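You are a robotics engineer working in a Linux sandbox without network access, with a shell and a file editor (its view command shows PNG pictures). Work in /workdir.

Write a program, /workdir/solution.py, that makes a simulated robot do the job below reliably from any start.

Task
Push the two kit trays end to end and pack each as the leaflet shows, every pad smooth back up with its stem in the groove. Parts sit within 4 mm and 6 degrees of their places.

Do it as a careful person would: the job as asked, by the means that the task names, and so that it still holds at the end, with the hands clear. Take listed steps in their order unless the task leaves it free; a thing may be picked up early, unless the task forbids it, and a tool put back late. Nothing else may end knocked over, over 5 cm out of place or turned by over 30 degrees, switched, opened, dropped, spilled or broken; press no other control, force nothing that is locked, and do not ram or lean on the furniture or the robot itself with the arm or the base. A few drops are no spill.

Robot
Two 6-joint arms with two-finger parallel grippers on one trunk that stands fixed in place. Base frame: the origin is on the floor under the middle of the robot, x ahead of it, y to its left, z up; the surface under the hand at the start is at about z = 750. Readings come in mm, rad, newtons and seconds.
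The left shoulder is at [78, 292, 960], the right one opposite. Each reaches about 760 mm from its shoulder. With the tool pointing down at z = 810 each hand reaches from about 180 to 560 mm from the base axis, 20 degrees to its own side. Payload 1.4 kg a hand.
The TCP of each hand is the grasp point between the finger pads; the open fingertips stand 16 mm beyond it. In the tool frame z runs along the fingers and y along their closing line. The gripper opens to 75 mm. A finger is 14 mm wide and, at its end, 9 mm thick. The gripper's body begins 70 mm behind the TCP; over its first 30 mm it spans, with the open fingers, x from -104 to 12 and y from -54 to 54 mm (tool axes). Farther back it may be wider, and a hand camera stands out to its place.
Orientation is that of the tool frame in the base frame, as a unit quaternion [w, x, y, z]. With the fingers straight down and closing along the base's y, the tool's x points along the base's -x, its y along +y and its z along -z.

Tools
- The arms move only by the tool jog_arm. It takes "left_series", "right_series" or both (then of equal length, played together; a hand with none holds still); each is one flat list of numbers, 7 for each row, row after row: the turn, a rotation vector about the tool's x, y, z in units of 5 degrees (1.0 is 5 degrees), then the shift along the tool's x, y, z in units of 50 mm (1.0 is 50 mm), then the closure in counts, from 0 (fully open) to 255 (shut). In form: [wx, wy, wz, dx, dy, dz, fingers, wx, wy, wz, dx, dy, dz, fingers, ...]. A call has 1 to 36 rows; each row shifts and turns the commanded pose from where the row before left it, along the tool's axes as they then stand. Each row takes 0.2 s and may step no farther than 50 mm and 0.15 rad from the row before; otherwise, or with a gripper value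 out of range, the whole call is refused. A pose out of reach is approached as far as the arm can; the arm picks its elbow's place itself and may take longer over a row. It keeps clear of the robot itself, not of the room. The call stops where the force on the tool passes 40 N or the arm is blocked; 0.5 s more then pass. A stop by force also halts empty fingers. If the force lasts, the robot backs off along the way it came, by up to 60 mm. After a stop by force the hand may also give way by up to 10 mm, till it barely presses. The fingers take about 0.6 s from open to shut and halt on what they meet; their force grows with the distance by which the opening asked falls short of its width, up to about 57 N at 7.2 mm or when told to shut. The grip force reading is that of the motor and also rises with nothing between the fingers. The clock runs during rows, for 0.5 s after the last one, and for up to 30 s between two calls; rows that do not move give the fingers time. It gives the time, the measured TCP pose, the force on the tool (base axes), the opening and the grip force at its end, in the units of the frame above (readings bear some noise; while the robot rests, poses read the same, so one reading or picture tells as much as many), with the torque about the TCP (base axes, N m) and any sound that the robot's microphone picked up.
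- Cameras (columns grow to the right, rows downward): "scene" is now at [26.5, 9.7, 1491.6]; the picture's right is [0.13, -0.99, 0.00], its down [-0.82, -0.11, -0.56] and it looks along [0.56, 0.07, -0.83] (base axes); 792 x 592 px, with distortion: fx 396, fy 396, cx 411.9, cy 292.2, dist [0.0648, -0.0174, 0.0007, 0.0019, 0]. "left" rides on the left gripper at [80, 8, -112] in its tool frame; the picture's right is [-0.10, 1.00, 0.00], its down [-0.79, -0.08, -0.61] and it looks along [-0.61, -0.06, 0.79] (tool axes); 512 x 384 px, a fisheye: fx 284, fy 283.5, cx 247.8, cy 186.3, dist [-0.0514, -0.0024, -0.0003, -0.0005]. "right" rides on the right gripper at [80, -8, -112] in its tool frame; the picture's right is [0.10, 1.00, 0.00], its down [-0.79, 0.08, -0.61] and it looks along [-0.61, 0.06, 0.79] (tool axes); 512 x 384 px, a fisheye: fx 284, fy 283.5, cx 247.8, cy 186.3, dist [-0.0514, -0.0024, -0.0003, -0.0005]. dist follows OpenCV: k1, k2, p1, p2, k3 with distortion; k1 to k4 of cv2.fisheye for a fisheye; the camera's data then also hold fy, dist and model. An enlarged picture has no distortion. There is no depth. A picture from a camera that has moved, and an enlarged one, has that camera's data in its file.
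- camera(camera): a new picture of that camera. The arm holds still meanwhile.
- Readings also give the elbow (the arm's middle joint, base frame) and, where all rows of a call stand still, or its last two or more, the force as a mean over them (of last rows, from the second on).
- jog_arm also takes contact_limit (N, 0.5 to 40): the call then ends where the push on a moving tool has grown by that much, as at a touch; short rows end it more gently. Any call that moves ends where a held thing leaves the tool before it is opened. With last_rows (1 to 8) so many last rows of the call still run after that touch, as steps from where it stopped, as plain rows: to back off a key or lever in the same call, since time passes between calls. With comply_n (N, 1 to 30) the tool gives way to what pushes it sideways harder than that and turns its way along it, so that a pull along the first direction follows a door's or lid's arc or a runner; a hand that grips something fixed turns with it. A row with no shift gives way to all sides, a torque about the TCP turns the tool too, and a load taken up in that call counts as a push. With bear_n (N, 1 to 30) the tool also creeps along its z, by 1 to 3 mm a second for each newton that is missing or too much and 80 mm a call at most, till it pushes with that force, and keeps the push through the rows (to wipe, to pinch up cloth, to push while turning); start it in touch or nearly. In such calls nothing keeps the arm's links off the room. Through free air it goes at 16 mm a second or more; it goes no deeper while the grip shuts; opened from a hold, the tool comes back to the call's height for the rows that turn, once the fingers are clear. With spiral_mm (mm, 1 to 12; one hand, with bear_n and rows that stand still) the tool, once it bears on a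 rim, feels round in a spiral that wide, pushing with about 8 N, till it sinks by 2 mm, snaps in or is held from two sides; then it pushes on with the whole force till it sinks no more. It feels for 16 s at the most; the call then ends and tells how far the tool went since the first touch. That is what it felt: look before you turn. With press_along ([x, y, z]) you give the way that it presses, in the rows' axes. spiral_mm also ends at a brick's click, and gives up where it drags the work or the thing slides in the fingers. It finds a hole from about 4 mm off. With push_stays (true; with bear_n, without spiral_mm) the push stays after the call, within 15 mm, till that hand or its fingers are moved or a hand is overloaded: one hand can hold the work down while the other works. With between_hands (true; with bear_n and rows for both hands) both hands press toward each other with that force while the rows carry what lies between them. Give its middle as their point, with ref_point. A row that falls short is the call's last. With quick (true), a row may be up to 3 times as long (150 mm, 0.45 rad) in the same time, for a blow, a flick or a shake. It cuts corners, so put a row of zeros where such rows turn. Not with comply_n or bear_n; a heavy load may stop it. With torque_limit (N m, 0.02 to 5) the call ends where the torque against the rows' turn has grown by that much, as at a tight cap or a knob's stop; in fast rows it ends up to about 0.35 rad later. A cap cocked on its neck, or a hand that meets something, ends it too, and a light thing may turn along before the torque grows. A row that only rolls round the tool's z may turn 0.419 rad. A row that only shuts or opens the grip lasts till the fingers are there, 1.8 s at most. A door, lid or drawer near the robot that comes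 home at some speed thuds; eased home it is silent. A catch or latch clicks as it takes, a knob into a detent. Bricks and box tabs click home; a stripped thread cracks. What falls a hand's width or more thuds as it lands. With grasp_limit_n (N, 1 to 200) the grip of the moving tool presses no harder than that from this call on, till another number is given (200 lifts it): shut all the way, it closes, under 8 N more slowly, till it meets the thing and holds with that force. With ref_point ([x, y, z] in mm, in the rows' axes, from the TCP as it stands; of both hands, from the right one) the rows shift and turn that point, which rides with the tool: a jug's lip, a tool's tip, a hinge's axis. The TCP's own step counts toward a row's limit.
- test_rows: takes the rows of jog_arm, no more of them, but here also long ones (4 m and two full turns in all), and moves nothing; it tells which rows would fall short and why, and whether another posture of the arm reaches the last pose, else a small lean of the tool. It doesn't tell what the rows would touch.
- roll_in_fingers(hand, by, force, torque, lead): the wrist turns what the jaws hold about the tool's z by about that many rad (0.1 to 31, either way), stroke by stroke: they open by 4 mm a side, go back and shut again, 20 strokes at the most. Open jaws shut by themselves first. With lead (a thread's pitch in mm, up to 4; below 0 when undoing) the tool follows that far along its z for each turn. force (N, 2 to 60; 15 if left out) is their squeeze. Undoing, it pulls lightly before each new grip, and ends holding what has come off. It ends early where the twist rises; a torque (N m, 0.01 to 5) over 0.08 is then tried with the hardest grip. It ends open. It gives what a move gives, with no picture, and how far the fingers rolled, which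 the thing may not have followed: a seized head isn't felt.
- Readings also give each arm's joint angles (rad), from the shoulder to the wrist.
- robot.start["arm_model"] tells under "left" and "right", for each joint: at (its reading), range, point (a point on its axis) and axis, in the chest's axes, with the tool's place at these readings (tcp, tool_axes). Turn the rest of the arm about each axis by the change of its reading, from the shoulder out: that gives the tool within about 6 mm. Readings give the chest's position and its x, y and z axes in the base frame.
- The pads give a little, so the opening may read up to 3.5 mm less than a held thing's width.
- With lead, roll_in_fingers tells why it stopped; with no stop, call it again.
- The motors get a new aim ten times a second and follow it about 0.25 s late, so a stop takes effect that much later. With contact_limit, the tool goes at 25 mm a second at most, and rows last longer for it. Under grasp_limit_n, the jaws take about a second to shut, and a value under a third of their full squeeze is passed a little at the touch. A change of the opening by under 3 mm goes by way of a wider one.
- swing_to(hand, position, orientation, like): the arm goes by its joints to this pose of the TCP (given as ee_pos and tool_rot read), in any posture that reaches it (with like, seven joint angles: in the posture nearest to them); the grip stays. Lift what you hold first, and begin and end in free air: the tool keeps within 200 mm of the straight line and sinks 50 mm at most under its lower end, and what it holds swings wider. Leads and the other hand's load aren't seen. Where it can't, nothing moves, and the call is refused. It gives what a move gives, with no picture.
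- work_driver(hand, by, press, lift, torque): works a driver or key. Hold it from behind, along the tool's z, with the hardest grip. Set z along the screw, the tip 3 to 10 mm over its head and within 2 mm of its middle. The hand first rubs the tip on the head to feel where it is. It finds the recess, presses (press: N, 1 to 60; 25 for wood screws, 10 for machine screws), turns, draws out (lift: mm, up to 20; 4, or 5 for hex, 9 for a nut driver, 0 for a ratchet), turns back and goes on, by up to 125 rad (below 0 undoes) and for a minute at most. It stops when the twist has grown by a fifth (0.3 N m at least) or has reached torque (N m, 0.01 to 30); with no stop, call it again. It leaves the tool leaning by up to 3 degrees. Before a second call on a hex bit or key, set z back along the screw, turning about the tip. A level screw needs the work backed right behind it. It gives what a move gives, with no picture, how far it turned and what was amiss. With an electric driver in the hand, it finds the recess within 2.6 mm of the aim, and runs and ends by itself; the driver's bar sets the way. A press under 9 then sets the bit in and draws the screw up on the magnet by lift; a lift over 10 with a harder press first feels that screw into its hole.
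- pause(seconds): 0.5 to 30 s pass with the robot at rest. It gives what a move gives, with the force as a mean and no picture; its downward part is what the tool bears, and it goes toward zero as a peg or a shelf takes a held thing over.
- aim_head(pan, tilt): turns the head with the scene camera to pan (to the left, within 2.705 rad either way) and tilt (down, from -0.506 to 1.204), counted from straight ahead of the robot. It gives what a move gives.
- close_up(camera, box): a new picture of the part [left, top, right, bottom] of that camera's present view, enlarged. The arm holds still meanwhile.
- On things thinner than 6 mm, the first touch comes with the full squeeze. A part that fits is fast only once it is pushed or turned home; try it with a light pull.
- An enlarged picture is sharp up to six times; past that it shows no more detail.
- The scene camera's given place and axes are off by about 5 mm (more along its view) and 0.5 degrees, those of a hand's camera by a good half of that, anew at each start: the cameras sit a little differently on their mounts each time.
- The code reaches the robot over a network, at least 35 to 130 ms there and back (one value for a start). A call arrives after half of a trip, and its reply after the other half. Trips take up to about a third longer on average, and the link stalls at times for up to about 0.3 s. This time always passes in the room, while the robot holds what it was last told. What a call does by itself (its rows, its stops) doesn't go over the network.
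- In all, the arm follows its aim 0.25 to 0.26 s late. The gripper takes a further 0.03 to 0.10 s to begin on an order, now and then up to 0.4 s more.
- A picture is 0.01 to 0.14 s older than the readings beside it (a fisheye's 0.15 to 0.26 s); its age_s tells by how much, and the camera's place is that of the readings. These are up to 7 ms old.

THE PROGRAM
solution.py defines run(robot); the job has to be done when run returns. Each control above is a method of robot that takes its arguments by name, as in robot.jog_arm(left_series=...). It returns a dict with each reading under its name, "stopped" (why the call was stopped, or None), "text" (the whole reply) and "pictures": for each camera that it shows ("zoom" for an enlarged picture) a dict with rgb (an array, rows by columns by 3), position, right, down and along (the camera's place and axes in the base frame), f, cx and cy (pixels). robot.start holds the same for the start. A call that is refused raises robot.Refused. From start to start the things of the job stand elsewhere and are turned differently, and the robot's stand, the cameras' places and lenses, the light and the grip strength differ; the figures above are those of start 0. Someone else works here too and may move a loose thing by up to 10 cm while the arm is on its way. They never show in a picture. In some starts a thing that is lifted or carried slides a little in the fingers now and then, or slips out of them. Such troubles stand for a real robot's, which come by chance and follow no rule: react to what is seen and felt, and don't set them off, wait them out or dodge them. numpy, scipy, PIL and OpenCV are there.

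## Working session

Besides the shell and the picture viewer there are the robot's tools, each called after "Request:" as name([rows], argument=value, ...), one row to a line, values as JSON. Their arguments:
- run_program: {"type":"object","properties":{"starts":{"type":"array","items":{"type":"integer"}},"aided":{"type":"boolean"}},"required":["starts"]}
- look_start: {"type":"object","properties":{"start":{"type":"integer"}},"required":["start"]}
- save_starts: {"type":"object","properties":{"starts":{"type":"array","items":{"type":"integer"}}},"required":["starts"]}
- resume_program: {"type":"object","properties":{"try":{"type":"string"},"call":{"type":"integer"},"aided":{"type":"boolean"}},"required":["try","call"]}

Start 0 reads:
time_s: 0.0
left_ee_pos: [272.7, 191.9, 1021.7]
left_tool_rot: [-0.001, 0.0, 1.0, -0.003]
left_force: [0.1, 0.3, 0.1]
left_ft_torque: [0.03, 0.02, 0.0]
left_finger_gap: 74.8
left_grasp_force: 0.1
left_joint angles: [0.393, 0.033, 0.0, 1.627, 1.48, 1.564, 0.393]
left_elbow: [84.0, 289.5, 1221.1]
right_ee_pos: [397.7, -300.7, 885.4]
right_tool_rot: [0.004, -0.001, 1.0, 0.003]
right_force: [-0.7, -0.3, -0.3]
right_ft_torque: [0.0, 0.01, -0.01]
right_finger_gap: 75.1
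right_grasp_force: 0.1
right_joint angles: [-0.005, 0.461, 0.0, 1.632, 1.04, 1.562, -0.007]
right_elbow: [200.3, -301.2, 1197.3]
chest position: [0.0, -0.1, 960.1]
chest axes: [[1.0, 0.0, 0.0], [0.0, 1.0, 0.0], [0.0, 0.0, 1.0]]
head pan, tilt: [0.133, 0.976]
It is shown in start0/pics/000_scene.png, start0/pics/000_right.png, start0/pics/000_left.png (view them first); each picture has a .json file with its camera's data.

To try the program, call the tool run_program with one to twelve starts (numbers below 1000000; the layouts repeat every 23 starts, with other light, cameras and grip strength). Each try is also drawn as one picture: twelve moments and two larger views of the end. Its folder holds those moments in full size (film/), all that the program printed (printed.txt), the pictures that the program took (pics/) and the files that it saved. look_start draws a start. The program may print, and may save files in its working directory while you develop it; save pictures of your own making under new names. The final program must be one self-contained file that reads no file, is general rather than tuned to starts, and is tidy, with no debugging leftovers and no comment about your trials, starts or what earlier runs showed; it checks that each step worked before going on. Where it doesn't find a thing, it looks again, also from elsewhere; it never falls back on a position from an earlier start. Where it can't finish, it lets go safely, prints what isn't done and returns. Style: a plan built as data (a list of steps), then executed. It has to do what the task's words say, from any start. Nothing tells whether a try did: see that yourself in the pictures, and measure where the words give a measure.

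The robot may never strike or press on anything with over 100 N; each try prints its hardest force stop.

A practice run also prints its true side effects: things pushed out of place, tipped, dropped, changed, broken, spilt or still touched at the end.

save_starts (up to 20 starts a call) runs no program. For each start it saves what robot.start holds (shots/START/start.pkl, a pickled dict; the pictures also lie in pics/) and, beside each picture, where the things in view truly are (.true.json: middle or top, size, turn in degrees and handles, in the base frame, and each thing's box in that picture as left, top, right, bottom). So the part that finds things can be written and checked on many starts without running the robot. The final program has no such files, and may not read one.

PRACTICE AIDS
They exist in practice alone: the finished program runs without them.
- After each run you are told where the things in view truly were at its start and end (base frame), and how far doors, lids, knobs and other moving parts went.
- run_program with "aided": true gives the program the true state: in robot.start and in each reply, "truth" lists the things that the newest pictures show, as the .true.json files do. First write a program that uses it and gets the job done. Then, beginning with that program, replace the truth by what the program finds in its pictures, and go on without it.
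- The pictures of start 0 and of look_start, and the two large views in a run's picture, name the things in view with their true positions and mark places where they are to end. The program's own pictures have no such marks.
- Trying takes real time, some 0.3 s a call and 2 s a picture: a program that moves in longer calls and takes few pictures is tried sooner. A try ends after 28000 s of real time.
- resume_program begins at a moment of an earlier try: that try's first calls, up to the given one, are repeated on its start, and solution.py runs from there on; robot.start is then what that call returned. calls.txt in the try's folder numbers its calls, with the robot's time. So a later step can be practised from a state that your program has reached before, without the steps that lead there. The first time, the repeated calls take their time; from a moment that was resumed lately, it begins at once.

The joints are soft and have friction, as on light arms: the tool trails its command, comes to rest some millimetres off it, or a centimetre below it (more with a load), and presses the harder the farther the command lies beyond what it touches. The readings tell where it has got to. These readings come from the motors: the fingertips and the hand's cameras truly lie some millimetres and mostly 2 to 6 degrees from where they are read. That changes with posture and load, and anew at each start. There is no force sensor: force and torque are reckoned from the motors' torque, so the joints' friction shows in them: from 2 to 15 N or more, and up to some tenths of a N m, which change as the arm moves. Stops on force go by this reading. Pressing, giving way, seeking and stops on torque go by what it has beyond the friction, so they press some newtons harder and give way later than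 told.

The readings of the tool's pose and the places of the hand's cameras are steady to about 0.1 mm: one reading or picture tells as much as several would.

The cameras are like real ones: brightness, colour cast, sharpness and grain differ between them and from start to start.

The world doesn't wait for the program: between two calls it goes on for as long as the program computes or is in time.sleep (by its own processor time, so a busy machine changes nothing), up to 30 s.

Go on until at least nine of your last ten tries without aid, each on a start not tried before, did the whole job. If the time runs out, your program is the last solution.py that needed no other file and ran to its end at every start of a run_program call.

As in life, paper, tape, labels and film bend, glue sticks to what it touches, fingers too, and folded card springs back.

```bash
cd /workdir; ls -laR . | head -50; cat start0/pics/*.json; nproc; free -g
```

```text
.:
total 16
drwxr-xr-x  4 agent agent 4096 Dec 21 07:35 .
drwxr-xr-x 22 root  root  4096 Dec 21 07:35 ..
drwxr-xr-x  2 agent agent 4096 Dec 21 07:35 pics
drwxr-xr-x  3 agent agent 4096 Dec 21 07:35 start0

./pics:
total 8
drwxr-xr-x 2 agent agent 4096 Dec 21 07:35 .
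drwxr-xr-x 4 agent agent 4096 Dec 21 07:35 ..

./start0:
total 12
drwxr-xr-x 3 agent agent 4096 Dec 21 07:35 .
drwxr-xr-x 4 agent agent 4096 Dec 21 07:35 ..
drwxr-xr-x 2 agent agent 4096 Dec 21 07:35 pics

./start0/pics:
total 1132
drwxr-xr-x 2 agent agent   4096 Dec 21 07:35 .
drwxr-xr-x 3 agent agent   4096 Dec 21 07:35 ..
-rw-r--r-- 1 agent agent    276 Jan  1  1970 000_left.json
-rw-r--r-- 1 agent agent 261338 Jan  1  1970 000_left.png
-rw-r--r-- 1 agent agent    270 Jan  1  1970 000_right.json
-rw-r--r-- 1 agent agent 272907 Jan  1  1970 000_right.png
-rw-r--r-- 1 agent agent    267 Jan  1  1970 000_scene.json
-rw-r--r-- 1 agent agent 599632 Jan  1  1970 000_scene.png
{"position": [192.3, 200.9, 1133.8], "right": [0.0976, 0.9952, -0.0069], "down": [0.7873, -0.073, 0.6122], "along": [0.6088, -0.0651, -0.7906], "f": 284.0, "cx": 247.8, "cy": 186.3, "fy": 283.5, "dist": [-0.0514, -0.0024, -0.0003, -0.0005], "model": "fisheye", "age_s": 0.182}{"position": [315.3, -309.2, 996.5], "right": [-0.099, 0.995, 0.008], "down": [0.782, 0.0728, 0.619], "along": [0.6153, 0.0675, -0.7854], "f": 284.0, "cx": 247.8, "cy": 186.3, "fy": 283.5, "dist": [-0.0514, -0.0024, -0.0003, -0.0005], "model": "fisheye", "age_s": 0.235}{"position": [26.5, 9.7, 1491.6], "right": [0.1317, -0.9913, 0.0], "down": [-0.8207, -0.109, -0.5609], "along": [0.556, 0.0739, -0.8279], "f": 396.0, "cx": 411.9, "cy": 292.2, "fy": 396.0, "dist": [0.0648, -0.0174, 0.0007, 0.0019, 0], "model": "radial", "age_s": 0.1}2
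               total        used        free      shared  buff/cache   available
Mem:               3           0           3           0           0           3
Swap:              0           0           0
```

View /workdir/start0/pics/000_scene.png

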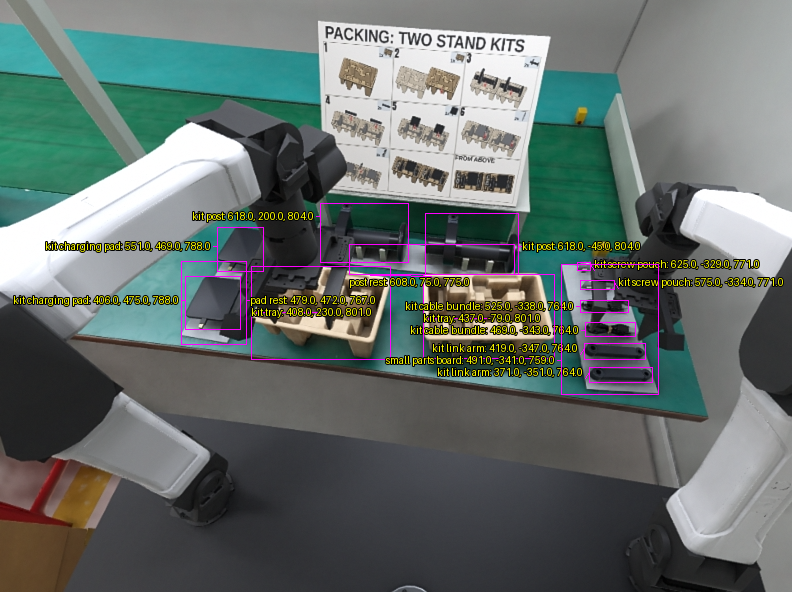

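View /workdir/start0/pics/000_right.png

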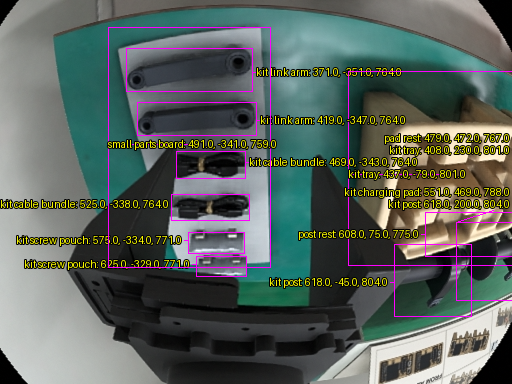

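View /workdir/start0/pics/000_left.png

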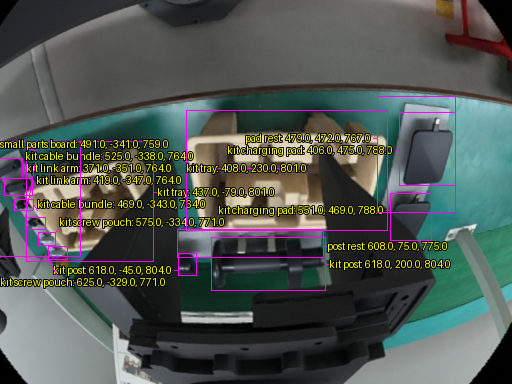

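Request:
save_starts(starts=[0,1,2,3,4,5,6,7,8,9,10,11,12,13,14,15,16,17,18,19])

```text
shots/0: start.pkl, pics/000_scene.true.json, pics/000_right.true.json, pics/000_left.true.json
shots/1: start.pkl, pics/000_scene.true.json, pics/000_right.true.json, pics/000_left.true.json
shots/2: start.pkl, pics/000_scene.true.json, pics/000_right.true.json, pics/000_left.true.json
shots/3: start.pkl, pics/000_scene.true.json, pics/000_right.true.json, pics/000_left.true.json
shots/4: start.pkl, pics/000_scene.true.json, pics/000_right.true.json, pics/000_left.true.json
shots/5: start.pkl, pics/000_scene.true.json, pics/000_right.true.json, pics/000_left.true.json
shots/6: start.pkl, pics/000_scene.true.json, pics/000_right.true.json, pics/000_left.true.json
shots/7: start.pkl, pics/000_scene.true.json, pics/000_right.true.json, pics/000_left.true.json
shots/8: start.pkl, pics/000_scene.true.json, pics/000_right.true.json, pics/000_left.true.json
shots/9: start.pkl, pics/000_scene.true.json, pics/000_right.true.json, pics/000_left.true.json
shots/10: start.pkl, pics/000_scene.true.json, pics/000_right.true.json, pics/000_left.true.json
shots/11: start.pkl, pics/000_scene.true.json, pics/000_right.true.json, pics/000_left.true.json
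shots/12: start.pkl, pics/000_scene.true.json, pics/000_right.true.json, pics/000_left.true.json
shots/13: start.pkl, pics/000_scene.true.json, pics/000_right.true.json, pics/000_left.true.json
shots/14: start.pkl, pics/000_scene.true.json, pics/000_right.true.json, pics/000_left.true.json
shots/15: start.pkl, pics/000_scene.true.json, pics/000_right.true.json, pics/000_left.true.json
shots/16: start.pkl, pics/000_scene.true.json, pics/000_right.true.json, pics/000_left.true.json
shots/17: start.pkl, pics/000_scene.true.json, pics/000_right.true.json, pics/000_left.true.json
shots/18: start.pkl, pics/000_scene.true.json, pics/000_right.true.json, pics/000_left.true.json
shots/19: start.pkl, pics/000_scene.true.json, pics/000_right.true.json, pics/000_left.true.json
```

Request:
look_start(start=1)

```text
time_s: 0.0
left_ee_pos: [259.8, 87.9, 1017.4]
left_tool_rot: [0.004, 0.001, 1.0, 0.001]
left_force: [-0.6, 0.5, 0.5]
left_ft_torque: [0.01, -0.01, 0.01]
left_finger_gap: 75.2
left_grasp_force: 0.1
left_joint angles: [0.719, 0.202, 0.0, 1.45, 1.484, 1.576, 0.717]
left_elbow: [115.6, 252.8, 1217.5]
right_ee_pos: [256.2, -466.6, 1015.3]
right_tool_rot: [-0.001, 0.003, 1.0, -0.006]
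right_force: [-0.6, 0.4, -0.6]
right_ft_torque: [-0.03, 0.02, -0.01]
right_finger_gap: 75.1
right_grasp_force: 0.1
right_joint angles: [-0.6, 0.079, 0.0, 1.604, 1.454, 1.583, -0.597]
right_elbow: [96.4, -323.2, 1223.0]
chest position: [0.1, 0.0, 960.0]
chest axes: [[1.0, 0.0, 0.0], [0.0, 1.0, 0.0], [0.0, 0.0, 1.0]]
head pan, tilt: [-0.072, 1.007]
pictures: runs/002_start1/pics/000_scene.png, runs/002_start1/pics/000_right.png, runs/002_start1/pics/000_left.png
```

```bash
cd /workdir; ls -R shots/0 runs; cat shots/0/pics/000_scene.true.json; python3 -c "
import pickle
d=pickle.load(open('shots/0/start.pkl','rb'))
for k,v in d.items():
    if k=='pictures':
        for c,p in v.items(): print(c,{a:(b if a!='rgb' else b.shape) for a,b in p.items()})
    else: print(k,':',v)
"; python3 -V; pip list 2>/dev/null; which gcc g++ cc
```

```text
runs:
002_start1

runs/002_start1:
pics

runs/002_start1/pics:
000_left.json
000_left.png
000_right.json
000_right.png
000_scene.json
000_scene.png

shots/0:
pics
start.pkl

shots/0/pics:
000_left.json
000_left.png
000_left.true.json
000_right.json
000_right.png
000_right.true.json
000_scene.json
000_scene.png
000_scene.true.json
{"time_s": 0.0, "things": [{"name": "kit post", "centre": [618.0, 200.0, 804.0], "size": [92.0, 107.0, 199.0], "yaw": 0.0, "tilt": 90, "foot_top_z": [753.0, 854.0], "box": [320, 203, 408, 262]}, {"name": "kit link arm", "centre": [371.0, -351.0, 764.0], "size": [109.0, 19.0, 16.0], "yaw": -83.0, "tilt": 0, "foot_top_z": [756.0, 772.0], "box": [589, 367, 652, 382]}, {"name": "kit charging pad", "centre": [406.0, 475.0, 788.0], "size": [86.0, 123.0, 8.0], "yaw": -90.0, "tilt": 0, "foot_top_z": [784.0, 792.0], "box": [185, 276, 240, 329]}, {"name": "kit screw pouch", "centre": [575.0, -334.0, 771.0], "size": [66.0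, 30.0, 6.0], "yaw": -85.0, "tilt": 90, "foot_top_z": [756.0, 786.0], "box": [580, 280, 614, 289]}, {"name": "kit cable bundle", "centre": [469.0, -343.0, 764.0], "size": [91.0, 29.0, 17.0], "yaw": -87.0, "tilt": 0, "foot_top_z": [756.0, 773.0], "box": [585, 322, 635, 336]}, {"name": "kit tray", "centre": [437.0, -79.0, 801.0], "size": [235.0, 147.0, 103.0], "yaw": -82.0, "tilt": 0, "foot_top_z": [750.0, 853.0], "box": [423, 274, 554, 358]}, {"name": "kit post", "centre": [618.0, -45.0, 804.0], "size": [92.0, 107.0, 199.0], "yaw": 0.0, "tilt": 90, "foot_top_z": [753.0, 854.0], "box": [425, 213, 518, 274]}, {"name": "kit link arm", "centre": [419.0, -347.0, 764.0], "size": [109.0, 19.0, 16.0], "yaw": -86.0, "tilt": 0, "foot_top_z": [756.0, 772.0], "box": [584, 343, 645, 359]}, {"name": "kit charging pad", "centre": [551.0, 469.0, 788.0], "size": [86.0, 123.0, 8.0], "yaw": -95.0, "tilt": 0, "foot_top_z": [784.0, 792.0], "box": [217, 227, 263, 271]}, {"name": "kit screw pouch", "centre": [625.0, -329.0, 771.0], "size": [66.0, 30.0, 6.0], "yaw": -85.0, "tilt": 90, "foot_top_z": [756.0, 786.0], "box": [577, 262, 590, 270]}, {"name": "kit cable bundle", "centre": [525.0, -338.0, 764.0], "size": [91.0, 29.0, 17.0], "yaw": -84.0, "tilt": 0, "foot_top_z": [756.0, 773.0], "box": [580, 300, 628, 312]}, {"name": "kit tray", "centre": [408.0, 230.0, 801.0], "size": [235.0, 147.0, 103.0], "yaw": -94.0, "tilt": 0, "foot_top_z": [750.0, 853.0], "box": [251, 266, 390, 359]}, {"name": "small parts board", "centre": [491.0, -341.0, 759.0], "size": [130.0, 300.0, 18.0], "yaw": -85.0, "tilt": 0, "foot_top_z": [750.0, 768.0], "box": [561, 264, 658, 394]}, {"name": "pad rest", "centre": [479.0, 472.0, 767.0], "size": [100.0, 285.0, 34.0], "yaw": -93.0, "tilt": 0, "foot_top_z": [750.0, 784.0],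 "box": [181, 261, 246, 344]}, {"name": "post rest", "centre": [608.0, 75.0, 775.0], "size": [460.0, 80.0, 50.0], "yaw": -90.0, "tilt": 0, "foot_top_z": [750.0, 800.0], "box": [349, 244, 514, 274]}]}stopped : None
text : time_s: 0.0
left_ee_pos: [272.7, 191.9, 1021.7]
left_tool_rot: [-0.001, 0.0, 1.0, -0.003]
left_force: [0.1, 0.3, 0.1]
left_ft_torque: [0.03, 0.02, 0.0]
left_finger_gap: 74.8
left_grasp_force: 0.1
left_joint angles: [0.393, 0.033, 0.0, 1.627, 1.48, 1.564, 0.393]
left_elbow: [84.0, 289.5, 1221.1]
right_ee_pos: [397.7, -300.7, 885.4]
right_tool_rot: [0.004, -0.001, 1.0, 0.003]
right_force: [-0.7, -0.3, -0.3]
right_ft_torque: [0.0, 0.01, -0.01]
right_finger_gap: 75.1
right_grasp_force: 0.1
right_joint angles: [-0.005, 0.461, 0.0, 1.632, 1.04, 1.562, -0.007]
right_elbow: [200.3, -301.2, 1197.3]
chest position: [0.0, -0.1, 960.1]
chest axes: [[1.0, 0.0, 0.0], [0.0, 1.0, 0.0], [0.0, 0.0, 1.0]]
head pan, tilt: [0.133, 0.976]
time_s : 0.0
left_ee_pos : [272.7, 191.9, 1021.7]
left_tool_rot : [-0.001, 0.0, 1.0, -0.003]
left_force : [0.1, 0.3, 0.1]
left_ft_torque : [0.03, 0.02, 0.0]
left_finger_gap : 74.8
left_grasp_force : 0.1
left_joint angles : [0.393, 0.033, 0.0, 1.627, 1.48, 1.564, 0.393]
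left_elbow : [84.0, 289.5, 1221.1]
right_ee_pos : [397.7, -300.7, 885.4]
right_tool_rot : [0.004, -0.001, 1.0, 0.003]
right_force : [-0.7, -0.3, -0.3]
right_ft_torque : [0.0, 0.01, -0.01]
right_finger_gap : 75.1
right_grasp_force : 0.1
right_joint angles : [-0.005, 0.461, 0.0, 1.632, 1.04, 1.562, -0.007]
right_elbow : [200.3, -301.2, 1197.3]
chest position : [0.0, -0.1, 960.1]
chest axes : [[1.0, 0.0, 0.0], [0.0, 1.0, 0.0], [0.0, 0.0, 1.0]]
head pan, tilt : [0.133, 0.976]
scene {'position': array([  26.5,    9.7, 1491.6]), 'right': array([ 0.1317, -0.9913,  0.    ]), 'down': array([-0.8207, -0.109 , -0.5609]), 'along': array([ 0.556 ,  0.0739, -0.8279]), 'f': 396.0, 'cx': 411.9, 'cy': 292.2, 'fy': 396.0, 'dist': array([ 0.0648, -0.0174,  0.0007,  0.0019,  0.    ]), 'model': 'radial', 'age_s': 0.1, 'rgb': (592, 792, 3)}
right {'position': array([ 315.3, -309.2,  996.5]), 'right': array([-0.099,  0.995,  0.008]), 'down': array([0.782 , 0.0728, 0.619 ]), 'along': array([ 0.6153,  0.0675, -0.7854]), 'f': 284.0, 'cx': 247.8, 'cy': 186.3, 'fy': 283.5, 'dist': array([-0.0514, -0.0024, -0.0003, -0.0005]), 'model': 'fisheye', 'age_s': 0.235, 'rgb': (384, 512, 3)}
left {'position': array([ 192.3,  200.9, 1133.8]), 'right': array([ 0.0976,  0.9952, -0.0069]), 'down': array([ 0.7873, -0.073 ,  0.6122]), 'along': array([ 0.6088, -0.0651, -0.7906]), 'f': 284.0, 'cx': 247.8, 'cy': 186.3, 'fy': 283.5, 'dist': array([-0.0514, -0.0024, -0.0003, -0.0005]), 'model': 'fisheye', 'age_s': 0.182, 'rgb': (384, 512, 3)}
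arm_model : {'left': {'at': [0.39357, 0.03264, 0.0, 1.62682, 1.48039, 1.56329, 0.39322], 'range': [[-2.58309, 3.01942], [-1.53589, 2.05949], [0.0, 0.0], [0.03491, 3.05433], [-1.53589, 1.53589], [0.03491, 3.10669], [-2.05949, 2.05949]], 'point': [[60.0, 300.0, -40.9], [78.5, 292.3, 0.0], [78.5, 292.3, 0.0], [86.4, 289.0, 263.9], [316.7, 193.4, 301.9], [353.3, 178.2, 228.0], [316.8, 193.1, 192.6]], 'axis': [[0.0, 0.0, -1.0], [0.3834, 0.9236, 0.0], [0.0, 0.0, 0.0], [0.3834, 0.9236, 0.0], [0.3834, 0.9236, 0.0], [0.9236, -0.3834, 0.0018], [0.0012, 0.0077, 1.0]], 'slides': [False, False, False, False, False, False, False], 'tcp': [272.6, 192.1, 61.7], 'tool_axes': [[-1.0, 0.0004, 0.0012], [0.0004, 1.0, -0.0077], [-0.0012, -0.0077, -1.0]]}, 'right': {'at': [-0.00524, 0.46147, 0.0, 1.63223, 1.04057, 1.56294, -0.00611], 'range': [[-2.58309, 3.01942], [-1.53589, 2.05949], [0.0, 0.0], [0.03491, 3.05433], [-1.53589, 1.53589], [0.03491, 3.10669], [-2.05949, 2.05949]], 'point': [[60.0, -300.0, -40.9], [80.0, -300.1, 0.0], [80.0, -300.1, 0.0], [197.6, -300.7, 236.4], [439.8, -302.0, 166.0], [479.8, -302.2, 92.3], [440.6, -301.7, 56.7]], 'axis': [[0.0, 0.0, 1.0], [0.0052, 1.0, 0.0], [0.0, 0.0, 0.0], [0.0052, 1.0, 0.0], [0.0052, 1.0, 0.0], [-1.0, 0.0052, -0.0073], [0.0073, 0.0078, -0.9999]], 'slides': [False, False, False, False, False, False, False], 'tcp': [397.5, -300.7, -74.6], 'tool_axes': [[-1.0, -0.0009, -0.0074], [-0.001, 1.0, 0.0078], [0.0073, 0.0078, -0.9999]]}}
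Python 3.13.15which: no gcc in (/usr/local/sbin:/usr/local/bin:/usr/sbin:/usr/bin:/sbin:/bin)
which: no g++ in (/usr/local/sbin:/usr/local/bin:/usr/sbin:/usr/bin:/sbin:/bin)
which: no cc in (/usr/local/sbin:/usr/local/bin:/usr/sbin:/usr/bin:/sbin:/bin)
```

View /workdir/runs/002_start1/pics/000_scene.png

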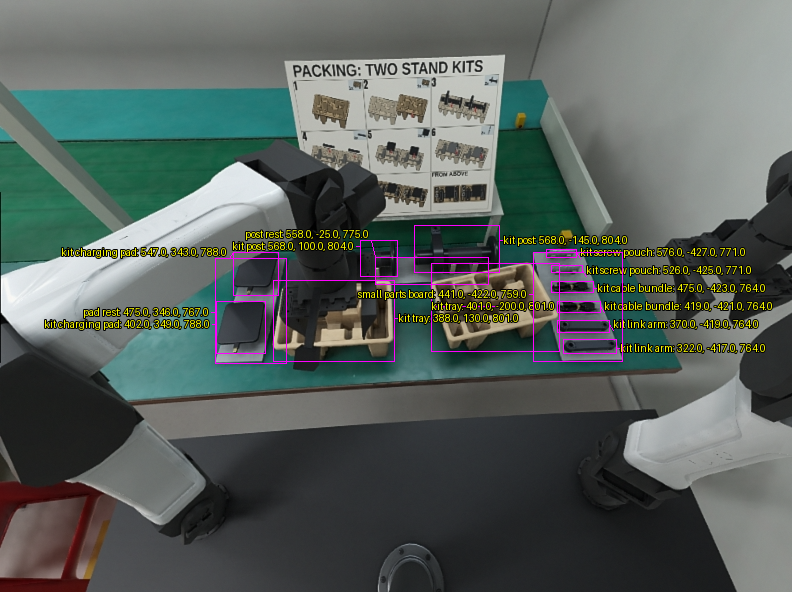

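View /workdir/shots/0/pics/000_scene.png

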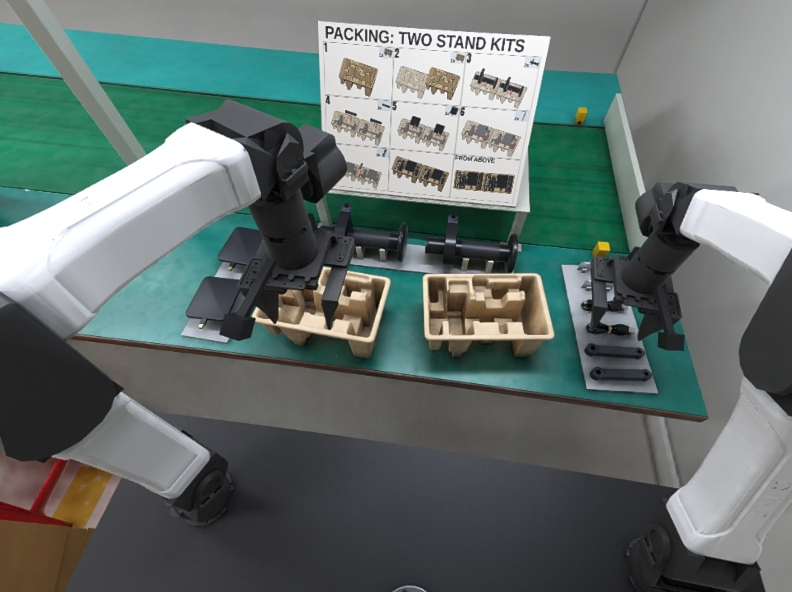

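Request:
save_starts(starts=[20,21,22,23,24])

```text
shots/20: start.pkl, pics/000_scene.true.json, pics/000_right.true.json, pics/000_left.true.json
shots/21: start.pkl, pics/000_scene.true.json, pics/000_right.true.json, pics/000_left.true.json
shots/22: start.pkl, pics/000_scene.true.json, pics/000_right.true.json, pics/000_left.true.json
shots/23: start.pkl, pics/000_scene.true.json, pics/000_right.true.json, pics/000_left.true.json
shots/24: start.pkl, pics/000_scene.true.json, pics/000_right.true.json, pics/000_left.true.json
```

```bash
cd /workdir; python3 -c "
import json,pickle,numpy as np,cv2,scipy
print(cv2.__version__, scipy.__version__, np.__version__)
for s in range(25):
    T={}
    t=json.load(open(f'shots/{s}/pics/000_scene.true.json'))['things']
    d=pickle.load(open(f'shots/{s}/start.pkl','rb'))
    print('==',s,d['left_ee_pos'],d['right_ee_pos'],d['head pan, tilt'],d['chest position'], d['pictures']['scene']['f'],d['pictures']['scene']['position'],d['pictures']['left']['f'])
    for x in sorted(t,key=lambda x:x['name']): 
        T.setdefault(x['name'],[]).append((*[int(c) for c in x['centre']],int(x['yaw'])))
    print('   ',' '.join(f'{k[4:] if k.startswith(\"kit\") else k}{v}' for k,v in T.items()))
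"
```

```text
4.12.0 1.16.1 2.3.5
== 0 [272.7, 191.9, 1021.7] [397.7, -300.7, 885.4] [0.133, 0.976] [0.0, -0.1, 960.1] 396.0 [  26.5    9.7 1491.6] 284.0
    cable bundle[(469, -343, 764, -87), (525, -338, 764, -84)] charging pad[(406, 475, 788, -90), (551, 469, 788, -95)] link arm[(371, -351, 764, -83), (419, -347, 764, -86)] post[(618, 200, 804, 0), (618, -45, 804, 0)] screw pouch[(575, -334, 771, -85), (625, -329, 771, -85)] tray[(437, -79, 801, -82), (408, 230, 801, -94)] pad rest[(479, 472, 767, -93)] post rest[(608, 75, 775, -90)] small parts board[(491, -341, 759, -85)]
== 1 [259.8, 87.9, 1017.4] [256.2, -466.6, 1015.3] [-0.072, 1.007] [0.1, 0.0, 960.0] 347.5 [  25.    -5.1 1489.3] 284.0
    cable bundle[(419, -421, 764, -94), (475, -423, 764, -91)] charging pad[(402, 349, 788, -89), (547, 343, 788, -94)] link arm[(322, -417, 764, -90), (370, -419, 764, -93)] post[(568, 100, 804, 0), (568, -145, 804, 0)] screw pouch[(526, -425, 771, -92), (576, -427, 771, -92)] tray[(401, -200, 801, -80), (388, 130, 801, -90)] pad rest[(475, 346, 767, -92)] post rest[(558, -25, 775, -90)] small parts board[(441, -422, 759, -92)]
== 2 [265.7, 59.2, 1022.4] [221.6, -508.9, 1022.3] [-0.258, 1.051] [-0.1, -0.2, 960.0] 299.1 [  19.9  -17.4 1486.3] 284.0
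    cable bundle[(417, -544, 764, -91), (473, -543, 764, -88)] charging pad[(375, 267, 788, -65), (509, 322, 788, -70)] link arm[(319, -545, 764, -87), (367, -544, 764, -90)] post[(568, -1, 804, 0), (568, -246, 804, 0)] screw pouch[(524, -542, 771, -89), (574, -542, 771, -89)] tray[(385, -310, 801, -79), (387, 4, 801, -86)] pad rest[(442, 295, 767, -68)] post rest[(558, -125, 775, -90)] small parts board[(439, -544, 759, -89)]
== 3 [258.2, 84.5, 1022.8] [278.7, -182.9, 1022.4] [-0.079, 0.974] [-0.0, -0.0, 959.9] 381.6 [  27.    -5.8 1491.7] 284.0
    cable bundle[(486, -434, 764, -83), (541, -425, 764, -80)] charging pad[(432, 312, 788, -83), (576, 322, 788, -88)] link arm[(389, -448, 764, -79), (436, -441, 764, -82)] post[(618, 49, 804, 0), (618, -196, 804, 0)] screw pouch[(591, -417, 771, -81), (641, -410, 771, -81)] tray[(462, -165, 801, -86), (423, 99, 801, 88)] pad rest[(505, 317, 767, -86)] post rest[(608, -75, 775, -90)] small parts board[(507, -430, 759, -81)]
== 4 [257.2, 95.4, 1022.5] [268.5, -455.3, 1020.4] [0.124, 0.995] [-0.0, -0.1, 960.1] 299.9 [  25.4    8.9 1490.2] 284.0
    cable bundle[(469, -385, 764, -93), (525, -386, 764, -90)] charging pad[(419, 352, 788, -79), (562, 374, 788, -84)] link arm[(371, -383, 764, -89), (420, -383, 764, -92)] post[(618, 149, 804, 0), (618, -96, 804, 0)] screw pouch[(576, -387, 771, -91), (626, -387, 771, -91)] tray[(433, -137, 801, -77), (449, 147, 801, 83)] pad rest[(491, 363, 767, -82)] post rest[(608, 25, 775, -90)] small parts board[(491, -385, 759, -91)]
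== 5 [266.8, 53.9, 1018.6] [275.3, -188.1, 1017.2] [-0.161, 1.052] [0.0, 0.0, 960.2] 330.3 [  21.2  -10.8 1486.2] 284.0
    cable bundle[(384, -471, 764, -97), (440, -476, 764, -94)] charging pad[(333, 330, 788, -97), (477, 306, 788, -102)] link arm[(287, -462, 764, -93), (335, -466, 764, -96)] post[(518, 49, 804, 0), (518, -196, 804, 0)] screw pouch[(491, -481, 771, -95), (541, -485, 771, -95)] tray[(324, -230, 801, -82), (338, 80, 801, -90)] leaflet[(669, -59, 1017, -89)] pad rest[(406, 318, 767, -100)] post rest[(508, -75, 775, -90)] small parts board[(406, -473, 759, -95)]
== 6 [257.9, 87.4, 1023.4] [245.8, -477.9, 1020.8] [-0.113, 1.016] [-0.1, 0.1, 959.9] 333.7 [  24.1   -8.  1488.7] 284.0
    cable bundle[(423, -429, 764, 94), (474, -443, 764, -87)] charging pad[(392, 323, 788, -86), (537, 327, 788, -91)] link arm[(322, -461, 764, 85), (368, -446, 764, -89)] post[(568, 50, 804, 0), (568, -195, 804, 0)] screw pouch[(525, -441, 771, -88), (575, -439, 771, -88)] tray[(393, -209, 801, -81), (385, 94, 801, -102)] pad rest[(465, 325, 767, -89)] post rest[(558, -75, 775, -90)] small parts board[(440, -444, 759, -88)]
== 7 [262.9, 76.8, 1017.9] [275.6, -188.1, 1017.8] [-0.087, 1.044] [0.1, 0.1, 960.0] 307.1 [  22.4   -6.  1486.8] 284.0
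    cable bundle[(370, -487, 764, -96), (420, -513, 764, 74)] charging pad[(347, 339, 788, -101), (488, 305, 788, -106)] link arm[(272, -480, 764, -92), (320, -483, 764, -95)] post[(518, 49, 804, 0), (518, -196, 804, 0)] screw pouch[(477, -494, 771, -94), (526, -498, 771, -94)] tray[(360, -229, 801, -91), (338, 80, 801, -90)] leaflet[(662, -77, 1017, -90)] pad rest[(418, 322, 767, -104)] post rest[(508, -75, 775, -90)] small parts board[(392, -489, 759, -94)]
== 8 [265.7, 58.3, 1022.5] [242.7, -486.3, 1021.3] [-0.157, 1.038] [0.2, 0.0, 960.1] 398.0 [  22.1  -10.8 1487.1] 284.0
    cable bundle[(423, -474, 764, -102), (478, -484, 764, -99)] charging pad[(401, 310, 788, -84), (545, 318, 788, -89)] link arm[(327, -457, 764, -98), (374, -465, 764, -101)] post[(568, 49, 804, 0), (568, -196, 804, 0)] screw pouch[(529, -492, 771, -100), (578, -501, 771, -100)] tray[(416, -172, 801, -93), (350, 106, 801, 91)] pad rest[(474, 314, 767, -87)] post rest[(558, -75, 775, -90)] small parts board[(445, -478, 759, -100)]
== 9 [309.2, 245.9, 1016.9] [286.9, -420.9, 1013.8] [0.087, 1.058] [-0.1, 0.0, 959.8] 407.2 [  21.4    5.9 1485.7] 284.0
    cable bundle[(417, -345, 764, -88), (473, -342, 764, -85)] charging pad[(379, 477, 788, -82), (524, 490, 788, -87)] link arm[(319, -352, 764, -84), (367, -348, 764, -87)] post[(568, 199, 804, 0), (568, -46, 804, 0)] screw pouch[(524, -338, 771, -86), (574, -335, 771, -86)] tray[(371, -44, 801, -105), (388, 230, 801, -90)] leaflet[(715, 80, 1017, -90)] pad rest[(452, 483, 767, -85)] post rest[(558, 75, 775, -90)] small parts board[(439, -344, 759, -86)]
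== 10 [289.3, 168.7, 1016.9] [277.4, -440.9, 1015.8] [0.098, 0.941] [-0.1, -0.1, 960.0] 328.2 [  29.     7.2 1494.2] 284.0
    cable bundle[(462, -346, 764, -90), (518, -345, 764, -87)] charging pad[(444, 463, 788, -111), (577, 404, 788, -116)] link arm[(364, -348, 764, -86), (412, -347, 764, -89)] post[(618, 149, 804, 0), (618, -96, 804, 0)] screw pouch[(569, -343, 771, -88), (619, -342, 771, -88)] tray[(444, -115, 801, -85), (438, 180, 801, -90)] pad rest[(511, 433, 767, -114)] post rest[(608, 25, 775, -90)] small parts board[(484, -345, 759, -88)]
== 11 [305.0, 298.0, 1016.6] [221.3, -511.7, 1016.6] [-0.211, 1.066] [0.1, 0.1, 960.0] 351.4 [  19.6  -14.  1485.2] 284.0
    cable bundle[(425, -515, 764, -101), (480, -524, 764, -98)] charging pad[(363, 253, 788, -88), (508, 252, 788, -93)] link arm[(328, -499, 764, -97), (376, -506, 764, -100)] post[(568, -1, 804, 0), (568, -246, 804, 0)] screw pouch[(531, -532, 771, -99), (580, -540, 771, -99)] tray[(393, -259, 801, -91), (388, 30, 801, -90)] pad rest[(436, 253, 767, -91)] small parts board[(447, -518, 759, -99)]
== 12 [261.5, 76.0, 1017.9] [293.4, -157.0, 1017.6] [-0.084, 1.056] [-0.1, 0.0, 960.2] 383.4 [  21.6   -5.7 1485.9] 284.0
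    cable bundle[(370, -444, 764, -88), (426, -440, 764, -85)] charging pad[(340, 376, 788, -90), (484, 369, 788, -95)] link arm[(272, -450, 764, -84), (320, -446, 764, -87)] post[(518, 99, 804, 0), (518, -146, 804, 0)] screw pouch[(477, -437, 771, -86), (527, -433, 771, -86)] tray[(344, -180, 801, -84), (338, 130, 801, -90)] leaflet[(662, -17, 1017, -89)] pad rest[(413, 372, 767, -93)] post rest[(508, -25, 775, -90)] small parts board[(392, -442, 759, -86)]
== 13 [261.4, 75.2, 1018.6] [242.8, -485.1, 1017.7] [-0.19, 0.986] [-0.0, 0.0, 960.0] 401.4 [  25.2  -13.7 1490.8] 284.0
    cable bundle[(467, -486, 764, -87), (523, -481, 764, -84)] charging pad[(447, 323, 788, -93), (592, 309, 788, -98)] link arm[(370, -494, 764, -83), (417, -490, 764, -86)] post[(618, 49, 804, 0), (618, -196, 804, 0)] screw pouch[(574, -477, 771, -85), (624, -472, 771, -85)] tray[(450, -257, 801, -92), (438, 80, 801, -90)] pad rest[(520, 316, 767, -96)] small parts board[(489, -484, 759, -85)]
== 14 [296.4, 151.5, 1022.3] [300.0, -147.6, 1022.5] [0.028, 1.016] [0.0, -0.1, 960.0] 317.9 [  24.5    2.  1488.8] 284.0
    cable bundle[(439, -395, 764, -94), (495, -397, 764, -91)] charging pad[(367, 382, 788, -79), (511, 402, 788, -84)] link arm[(341, -391, 764, -90), (389, -393, 764, -93)] post[(568, 99, 804, 0), (568, -146, 804, 0)] screw pouch[(546, -399, 771, -92), (596, -401, 771, -92)] tray[(397, -136, 801, -80), (401, 154, 801, 90)] leaflet[(718, -10, 1017, -91)] pad rest[(439, 392, 767, -82)] post rest[(558, -25, 775, -90)] small parts board[(461, -396, 759, -92)]
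== 15 [279.1, 181.2, 1016.8] [275.6, -444.2, 1015.5] [-0.003, 1.063] [0.1, 0.1, 959.9] 388.9 [ 2.1300e+01 -3.0000e-01  1.4854e+03] 284.0
    cable bundle[(378, -405, 764, -85), (434, -398, 764, -82)] charging pad[(330, 424, 788, -83), (474, 436, 788, -88)] link arm[(281, -416, 764, -81), (328, -410, 764, -84)] post[(518, 149, 804, 0), (518, -96, 804, 0)] screw pouch[(484, -392, 771, -83), (534, -387, 771, -83)] tray[(360, -159, 801, -86), (338, 180, 801, -90)] leaflet[(666, 44, 1017, -90)] pad rest[(402, 430, 767, -86)] post rest[(508, 25, 775, -90)] small parts board[(400, -402, 759, -83)]
== 16 [298.7, 148.6, 1017.9] [276.0, -444.4, 1014.4] [0.143, 1.07] [0.0, -0.3, 959.9] 314.8 [  20.2    9.6 1485. ] 284.0
    cable bundle[(486, -355, 764, -92), (542, -355, 764, -89)] charging pad[(428, 395, 788, -71), (567, 436, 788, -76)] link arm[(388, -355, 764, -88), (436, -355, 764, -91)] post[(618, 149, 804, 0), (618, -96, 804, 0)] screw pouch[(593, -355, 771, -90), (643, -355, 771, -90)] tray[(446, -120, 801, -82), (438, 180, 801, -90)] pad rest[(498, 416, 767, -74)] post rest[(608, 25, 775, -90)] small parts board[(508, -355, 759, -90)]
== 17 [287.3, 169.6, 1017.0] [275.7, -446.6, 1014.5] [0.012, 0.942] [0.0, 0.1, 959.9] 353.3 [2.920e+01 1.000e+00 1.494e+03] 284.0
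    cable bundle[(486, -355, 764, -92), (553, -365, 764, -97)] charging pad[(436, 418, 788, -96), (580, 396, 788, -101)] link arm[(388, -355, 764, -88), (436, -355, 764, -91)] post[(618, 149, 804, 0), (618, -96, 804, 0)] screw pouch[(593, -355, 771, -90), (643, -355, 771, -90)] tray[(426, -117, 801, -85), (438, 180, 801, -90)] pad rest[(509, 407, 767, -99)] post rest[(608, 25, 775, -90)] small parts board[(508, -355, 759, -90)]
== 18 [293.8, 157.7, 1017.5] [284.1, -428.2, 1015.5] [0.126, 1.009] [-0.1, -0.0, 959.9] 319.5 [  24.4    8.8 1489.2] 284.0
    cable bundle[(474, -305, 764, -95), (530, -308, 764, -92)] charging pad[(418, 419, 788, -87), (563, 419, 788, -92)] link arm[(376, -300, 764, -91), (424, -302, 764, -94)] post[(618, 199, 804, 0), (618, -46, 804, 0)] screw pouch[(581, -310, 771, -93), (631, -313, 771, -93)] tray[(438, -61, 801, 73), (438, 230, 801, -90)] pad rest[(491, 419, 767, -90)] post rest[(608, 75, 775, -90)] small parts board[(496, -306, 759, -93)]
== 19 [292.8, 162.4, 1017.4] [274.0, -445.2, 1015.0] [-0.012, 0.963] [-0.1, -0.0, 959.9] 373.2 [ 2.7900e+01 -8.0000e-01  1.4925e+03] 284.0
    cable bundle[(477, -384, 764, -93), (533, -385, 764, -90)] charging pad[(422, 414, 788, -78), (565, 437, 788, -83)] link arm[(379, -382, 764, -89), (427, -383, 764, -92)] post[(618, 149, 804, 0), (618, -96, 804, 0)] screw pouch[(584, -386, 771, -91), (634, -386, 771, -91)] tray[(465, -85, 801, -87), (438, 180, 801, -90)] pad rest[(494, 426, 767, -81)] post rest[(608, 25, 775, -90)] small parts board[(499, -384, 759, -91)]
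== 20 [255.3, 96.2, 1017.2] [299.2, -154.3, 1019.3] [-0.105, 1.011] [-0.1, -0.0, 959.8] 410.6 [  24.5   -7.4 1489. ] 284.0
    cable bundle[(424, -427, 764, -95), (480, -430, 764, -92)] charging pad[(394, 340, 788, -84), (539, 348, 788, -89)] link arm[(326, -421, 764, -91), (374, -424, 764, -94)] post[(568, 99, 804, 0), (568, -146, 804, 0)] screw pouch[(531, -433, 771, -93), (581, -435, 771, -93)] tray[(404, -149, 801, -99), (388, 130, 801, -90)] leaflet[(721, -17, 1017, -90)] pad rest[(467, 344, 767, -87)] post rest[(558, -25, 775, -90)] small parts board[(446, -428, 759, -93)]
== 21 [277.5, 185.0, 1022.1] [277.7, -442.4, 1020.0] [0.093, 0.988] [-0.1, -0.1, 959.9] 319.9 [  26.     6.7 1490.6] 284.0
    cable bundle[(476, -361, 764, -102), (531, -371, 764, -99)] charging pad[(430, 418, 788, -74), (571, 452, 788, -79)] link arm[(380, -344, 764, -98), (427, -352, 764, -101)] post[(618, 149, 804, 0), (618, -96, 804, 0)] screw pouch[(582, -379, 771, -100), (631, -387, 771, -100)] tray[(464, -89, 801, -86), (413, 194, 801, 81)] pad rest[(501, 435, 767, -77)] small parts board[(498, -365, 759, -100)]
== 22 [280.4, 434.6, 1015.7] [240.8, -486.8, 1015.3] [-0.093, 0.833] [0.0, -0.0, 960.1] 300.8 [  35.2   -7.5 1502.7] 284.0
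    cable bundle[(467, -470, 764, -91), (543, -493, 764, -90)] charging pad[(428, 301, 788, -90), (573, 295, 788, -95)] link arm[(369, -471, 764, -87), (417, -470, 764, -90)] post[(618, 49, 804, 0), (618, -196, 804, 0)] screw pouch[(574, -469, 771, -89), (624, -469, 771, -89)] tray[(453, -230, 801, -80), (438, 80, 801, -90)] pad rest[(501, 298, 767, -93)] small parts board[(489, -470, 759, -89)]
== 23 [293.3, 162.3, 1022.7] [288.1, -426.8, 1020.9] [0.14, 0.993] [0.1, 0.1, 959.9] 388.1 [  25.3   10.1 1490.3] 284.0
    cable bundle[(469, -343, 764, -87), (525, -338, 764, -84)] charging pad[(406, 475, 788, -90), (551, 469, 788, -95)] link arm[(371, -351, 764, -83), (419, -347, 764, -86)] post[(618, 199, 804, 0), (618, -46, 804, 0)] screw pouch[(575, -334, 771, -85), (625, -330, 771, -85)] tray[(437, -79, 801, -82), (408, 230, 801, -94)] pad rest[(479, 472, 767, -93)] post rest[(608, 75, 775, -90)] small parts board[(491, -341, 759, -85)]
== 24 [253.6, 99.9, 1017.3] [295.9, -159.4, 1019.0] [-0.065, 1.007] [0.1, 0.0, 960.0] 329.1 [  24.9   -4.6 1489.3] 284.0
    cable bundle[(419, -421, 764, -94), (475, -423, 764, -91)] charging pad[(402, 349, 788, -90), (547, 343, 788, -95)] link arm[(321, -417, 764, -90), (369, -419, 764, -93)] post[(568, 99, 804, 0), (568, -146, 804, 0)] screw pouch[(526, -425, 771, -92), (576, -427, 771, -92)] tray[(401, -201, 801, -80), (388, 130, 801, -90)] leaflet[(715, -20, 1017, -90)] pad rest[(475, 346, 767, -93)] post rest[(558, -25, 775, -90)] small parts board[(441, -422, 759, -92)]
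```

```bash
mkdir -p /workdir/dev; cd /workdir; cat > dev/base.py <<'EOF'
import numpy as np, cv2, pickle, math
from scipy.spatial.transform import Rotation as Rot
def q2R(q): return Rot.from_quat([q[1],q[2],q[3],q[0]]).as_matrix()
def R2q(R):
    x,y,z,w=Rot.from_matrix(R).as_quat(); return [w,x,y,z]
DOWN=np.array([[-1.,0,0],[0,1,0],[0,0,-1]])
def Rz(a): return Rot.from_euler('z',a,degrees=True).as_matrix()
def Ry(a): return Rot.from_euler('y',a,degrees=True).as_matrix()
def Rx(a): return Rot.from_euler('x',a,degrees=True).as_matrix()
def rows_to(p0,R0,p1,R1,g,step=45,rs=0.14):
    p0=np.array(p0,float);p1=np.array(p1,float)
    rv=Rot.from_matrix(R0.T@R1).as_rotvec()
    n=max(1,int(math.ceil(max(np.linalg.norm(p1-p0)/step,np.linalg.norm(rv)/rs))))
    out=[];R=R0
    for i in range(n):
        out+=list(rv/n/math.radians(5))+list(R.T@(p1-p0)/n/50)+[g]
        R=R@Rot.from_rotvec(rv/n).as_matrix()
    return [float(x) for x in out]
EOF
cat dev/base.py > solution.py; cat >> solution.py <<'EOF'
def run(robot):
    s=robot.start
    def save(name,r):
        pickle.dump(r,open(name+'.pkl','wb'))
    r=robot.jog_arm(left_series=rows_to(s['left_ee_pos'],q2R(s['left_tool_rot']),[200,520,1020],DOWN,0))
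    print(r['text']); print(r.keys(), r['pictures'].keys())
    r=robot.jog_arm(right_series=rows_to(s['right_ee_pos'],q2R(s['right_tool_rot']),[200,-520,1020],DOWN,0))
    print(r['text'])
    r=robot.camera(camera='scene'); print(r['text'])
    for b in ([315,15,555,210],[318,40,448,138],[400,40,530,138],[425,45,555,143],[318,90,448,188],[400,90,530,188],[318,120,448,218],[400,120,530,218]):
        r=robot.close_up(camera='scene',box=b); print(r['text'],{k:(v if k!='rgb' else v.shape) for k,v in r['pictures']['zoom'].items()})
    for b in ([245,255,405,375],[415,255,575,375],[170,215,330,355],[315,190,535,290],[550,250,690,400]):
        r=robot.close_up(camera='scene',box=b); print(r['text'],{k:(v if k!='rgb' else v.shape) for k,v in r['pictures']['zoom'].items()})
EOF
```

```text
(no output)
```

Request:
run_program(starts=[0], aided=true)

```text
start 0: the program ran to its end; ended at 6 s after 16 calls; force stops 0; side effects: none; picture: runs/004_start0/film.png
truly, at the start (base frame, mm): kit post middle [618.0, 200.0, 804.0], turned 0.0 degrees; kit link arm middle [371.0, -351.0, 764.0], turned -83.0 degrees; kit charging pad middle [406.0, 475.0, 788.0], turned -90.0 degrees; kit screw pouch middle [575.0, -334.0, 771.0], turned -85.0 degrees; kit cable bundle middle [469.0, -343.0, 764.0], turned -87.0 degrees; kit tray middle [437.0, -79.0, 801.0], turned -82.0 degrees; kit post middle [618.0, -45.0, 804.0], turned 0.0 degrees; kit link arm middle [419.0, -347.0, 764.0], turned -86.0 degrees; kit charging pad middle [551.0, 469.0, 788.0], turned -95.0 degrees; kit screw pouch middle [625.0, -329.0, 771.0], turned -85.0 degrees; kit cable bundle middle [525.0, -338.0, 764.0], turned -84.0 degrees; kit tray middle [408.0, 230.0, 801.0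], turned -94.0 degrees; small parts board middle [491.0, -341.0, 759.0], turned -85.0 degrees; pad rest middle [479.0, 472.0, 767.0], turned -93.0 degrees; post rest middle [608.0, 75.0, 775.0], turned -90.0 degrees
truly, at the end (base frame, mm): kit post middle [618.0, 200.0, 804.0], turned 0.0 degrees; kit link arm middle [371.0, -351.0, 764.0], turned -83.0 degrees; kit charging pad middle [406.0, 475.0, 788.0], turned -90.0 degrees; kit screw pouch middle [575.0, -334.0, 771.0], turned -85.0 degrees; kit cable bundle middle [469.0, -343.0, 764.0], turned -87.0 degrees; kit tray middle [437.0, -79.0, 801.0], turned -82.0 degrees; kit post middle [618.0, -45.0, 804.0], turned 0.0 degrees; kit link arm middle [419.0, -347.0, 764.0], turned -86.0 degrees; kit charging pad middle [551.0, 469.0, 788.0], turned -95.0 degrees; kit screw pouch middle [625.0, -329.0, 771.0], turned -85.0 degrees; kit cable bundle middle [525.0, -338.0, 764.0], turned -84.0 degrees; kit tray middle [408.0, 230.0, 801.0], turned -94.0 degrees; pad rest middle [479.0, 472.0, 767.0], turned -93.0 degrees; small parts board middle [491.0, -341.0, 759.0], turned -85.0 degrees
 2425.4, 'cx': 571.9, 'cy': 1221.4, 'age_s': 0.093, 'rgb': (588, 792, 3)}
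6.11 times; it has an f, cx and cy of its own {'position': array([  26.5,    9.7, 1491.6]), 'right': array([ 0.1317, -0.9913,  0.    ]), 'down': array([-0.8207, -0.109 , -0.5609]), 'along': array([ 0.556 ,  0.0739, -0.8279]), 'f': 2418.8, 'cx': 75.7, 'cy': 1217.6, 'age_s': 0.089, 'rgb': (588, 792, 3)}
6.09 times; it has an f, cx and cy of its own {'position': array([  26.5,    9.7, 1491.6]), 'right': array([ 0.1317, -0.9913,  0.    ]), 'down': array([-0.8207, -0.109 , -0.5609]), 'along': array([ 0.556 ,  0.0739, -0.8279]), 'f': 2410.8, 'cx': 571.1, 'cy': 1037.3, 'age_s': 0.096, 'rgb': (588, 792, 3)}
6.07 times; it has an f, cx and cy of its own {'position': array([  26.5,    9.7, 1491.6]), 'right': array([ 0.1317, -0.9913,  0.    ]), 'down': array([-0.8207, -0.109 , -0.5609]), 'along': array([ 0.556 ,  0.0739, -0.8279]), 'f': 2402.8, 'cx': 77.1, 'cy': 1033.9, 'age_s': 0.093, 'rgb': (588, 792, 3)}
4.91 times; it has an f, cx and cy of its own {'position': array([  26.5,    9.7, 1491.6]), 'right': array([ 0.1317, -0.9913,  0.    ]), 'down': array([-0.8207, -0.109 , -0.5609]), 'along': array([ 0.556 ,  0.0739, -0.8279]), 'f': 1943.8, 'cx': 818.9, 'cy': 182.4, 'age_s': 0.099, 'rgb': (588, 792, 3)}
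4.91 times; it has an f, cx and cy of its own {'position': array([  26.5,    9.7, 1491.6]), 'right': array([ 0.1317, -0.9913,  0.    ]), 'down': array([-0.8207, -0.109 , -0.5609]), 'along': array([ 0.556 ,  0.0739, -0.8279]), 'f': 1943.8, 'cx': -6.8, 'cy': 182.4, 'age_s': 0.086, 'rgb': (588, 792, 3)}
4.21 times; it has an f, cx and cy of its own {'position': array([  26.5,    9.7, 1491.6]), 'right': array([ 0.1317, -0.9913,  0.    ]), 'down': array([-0.8207, -0.109 , -0.5609]), 'along': array([ 0.556 ,  0.0739, -0.8279]), 'f': 1668.5, 'cx': 1068.6, 'cy': 324.0, 'age_s': 0.092, 'rgb': (588, 792, 3)}
3.62 times; it has an f, cx and cy of its own {'position': array([  26.5,    9.7, 1491.6]), 'right': array([ 0.1317, -0.9913,  0.    ]), 'down': array([-0.8207, -0.109 , -0.5609]), 'along': array([ 0.556 ,  0.0739, -0.8279]), 'f': 1432.9, 'cx': 349.8, 'cy': 482.0, 'age_s': 0.099, 'rgb': (588, 792, 3)}
3.97 times; it has an f, cx and cy of its own {'position': array([  26.5,    9.7, 1491.6]), 'right': array([ 0.1317, -0.9913,  0.    ]), 'down': array([-0.8207, -0.109 , -0.5609]), 'along': array([ 0.556 ,  0.0739, -0.8279]), 'f': 1570.3, 'cx': -409.0, 'cy': 165.7, 'age_s': 0.095, 'rgb': (588, 792, 3)}
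```

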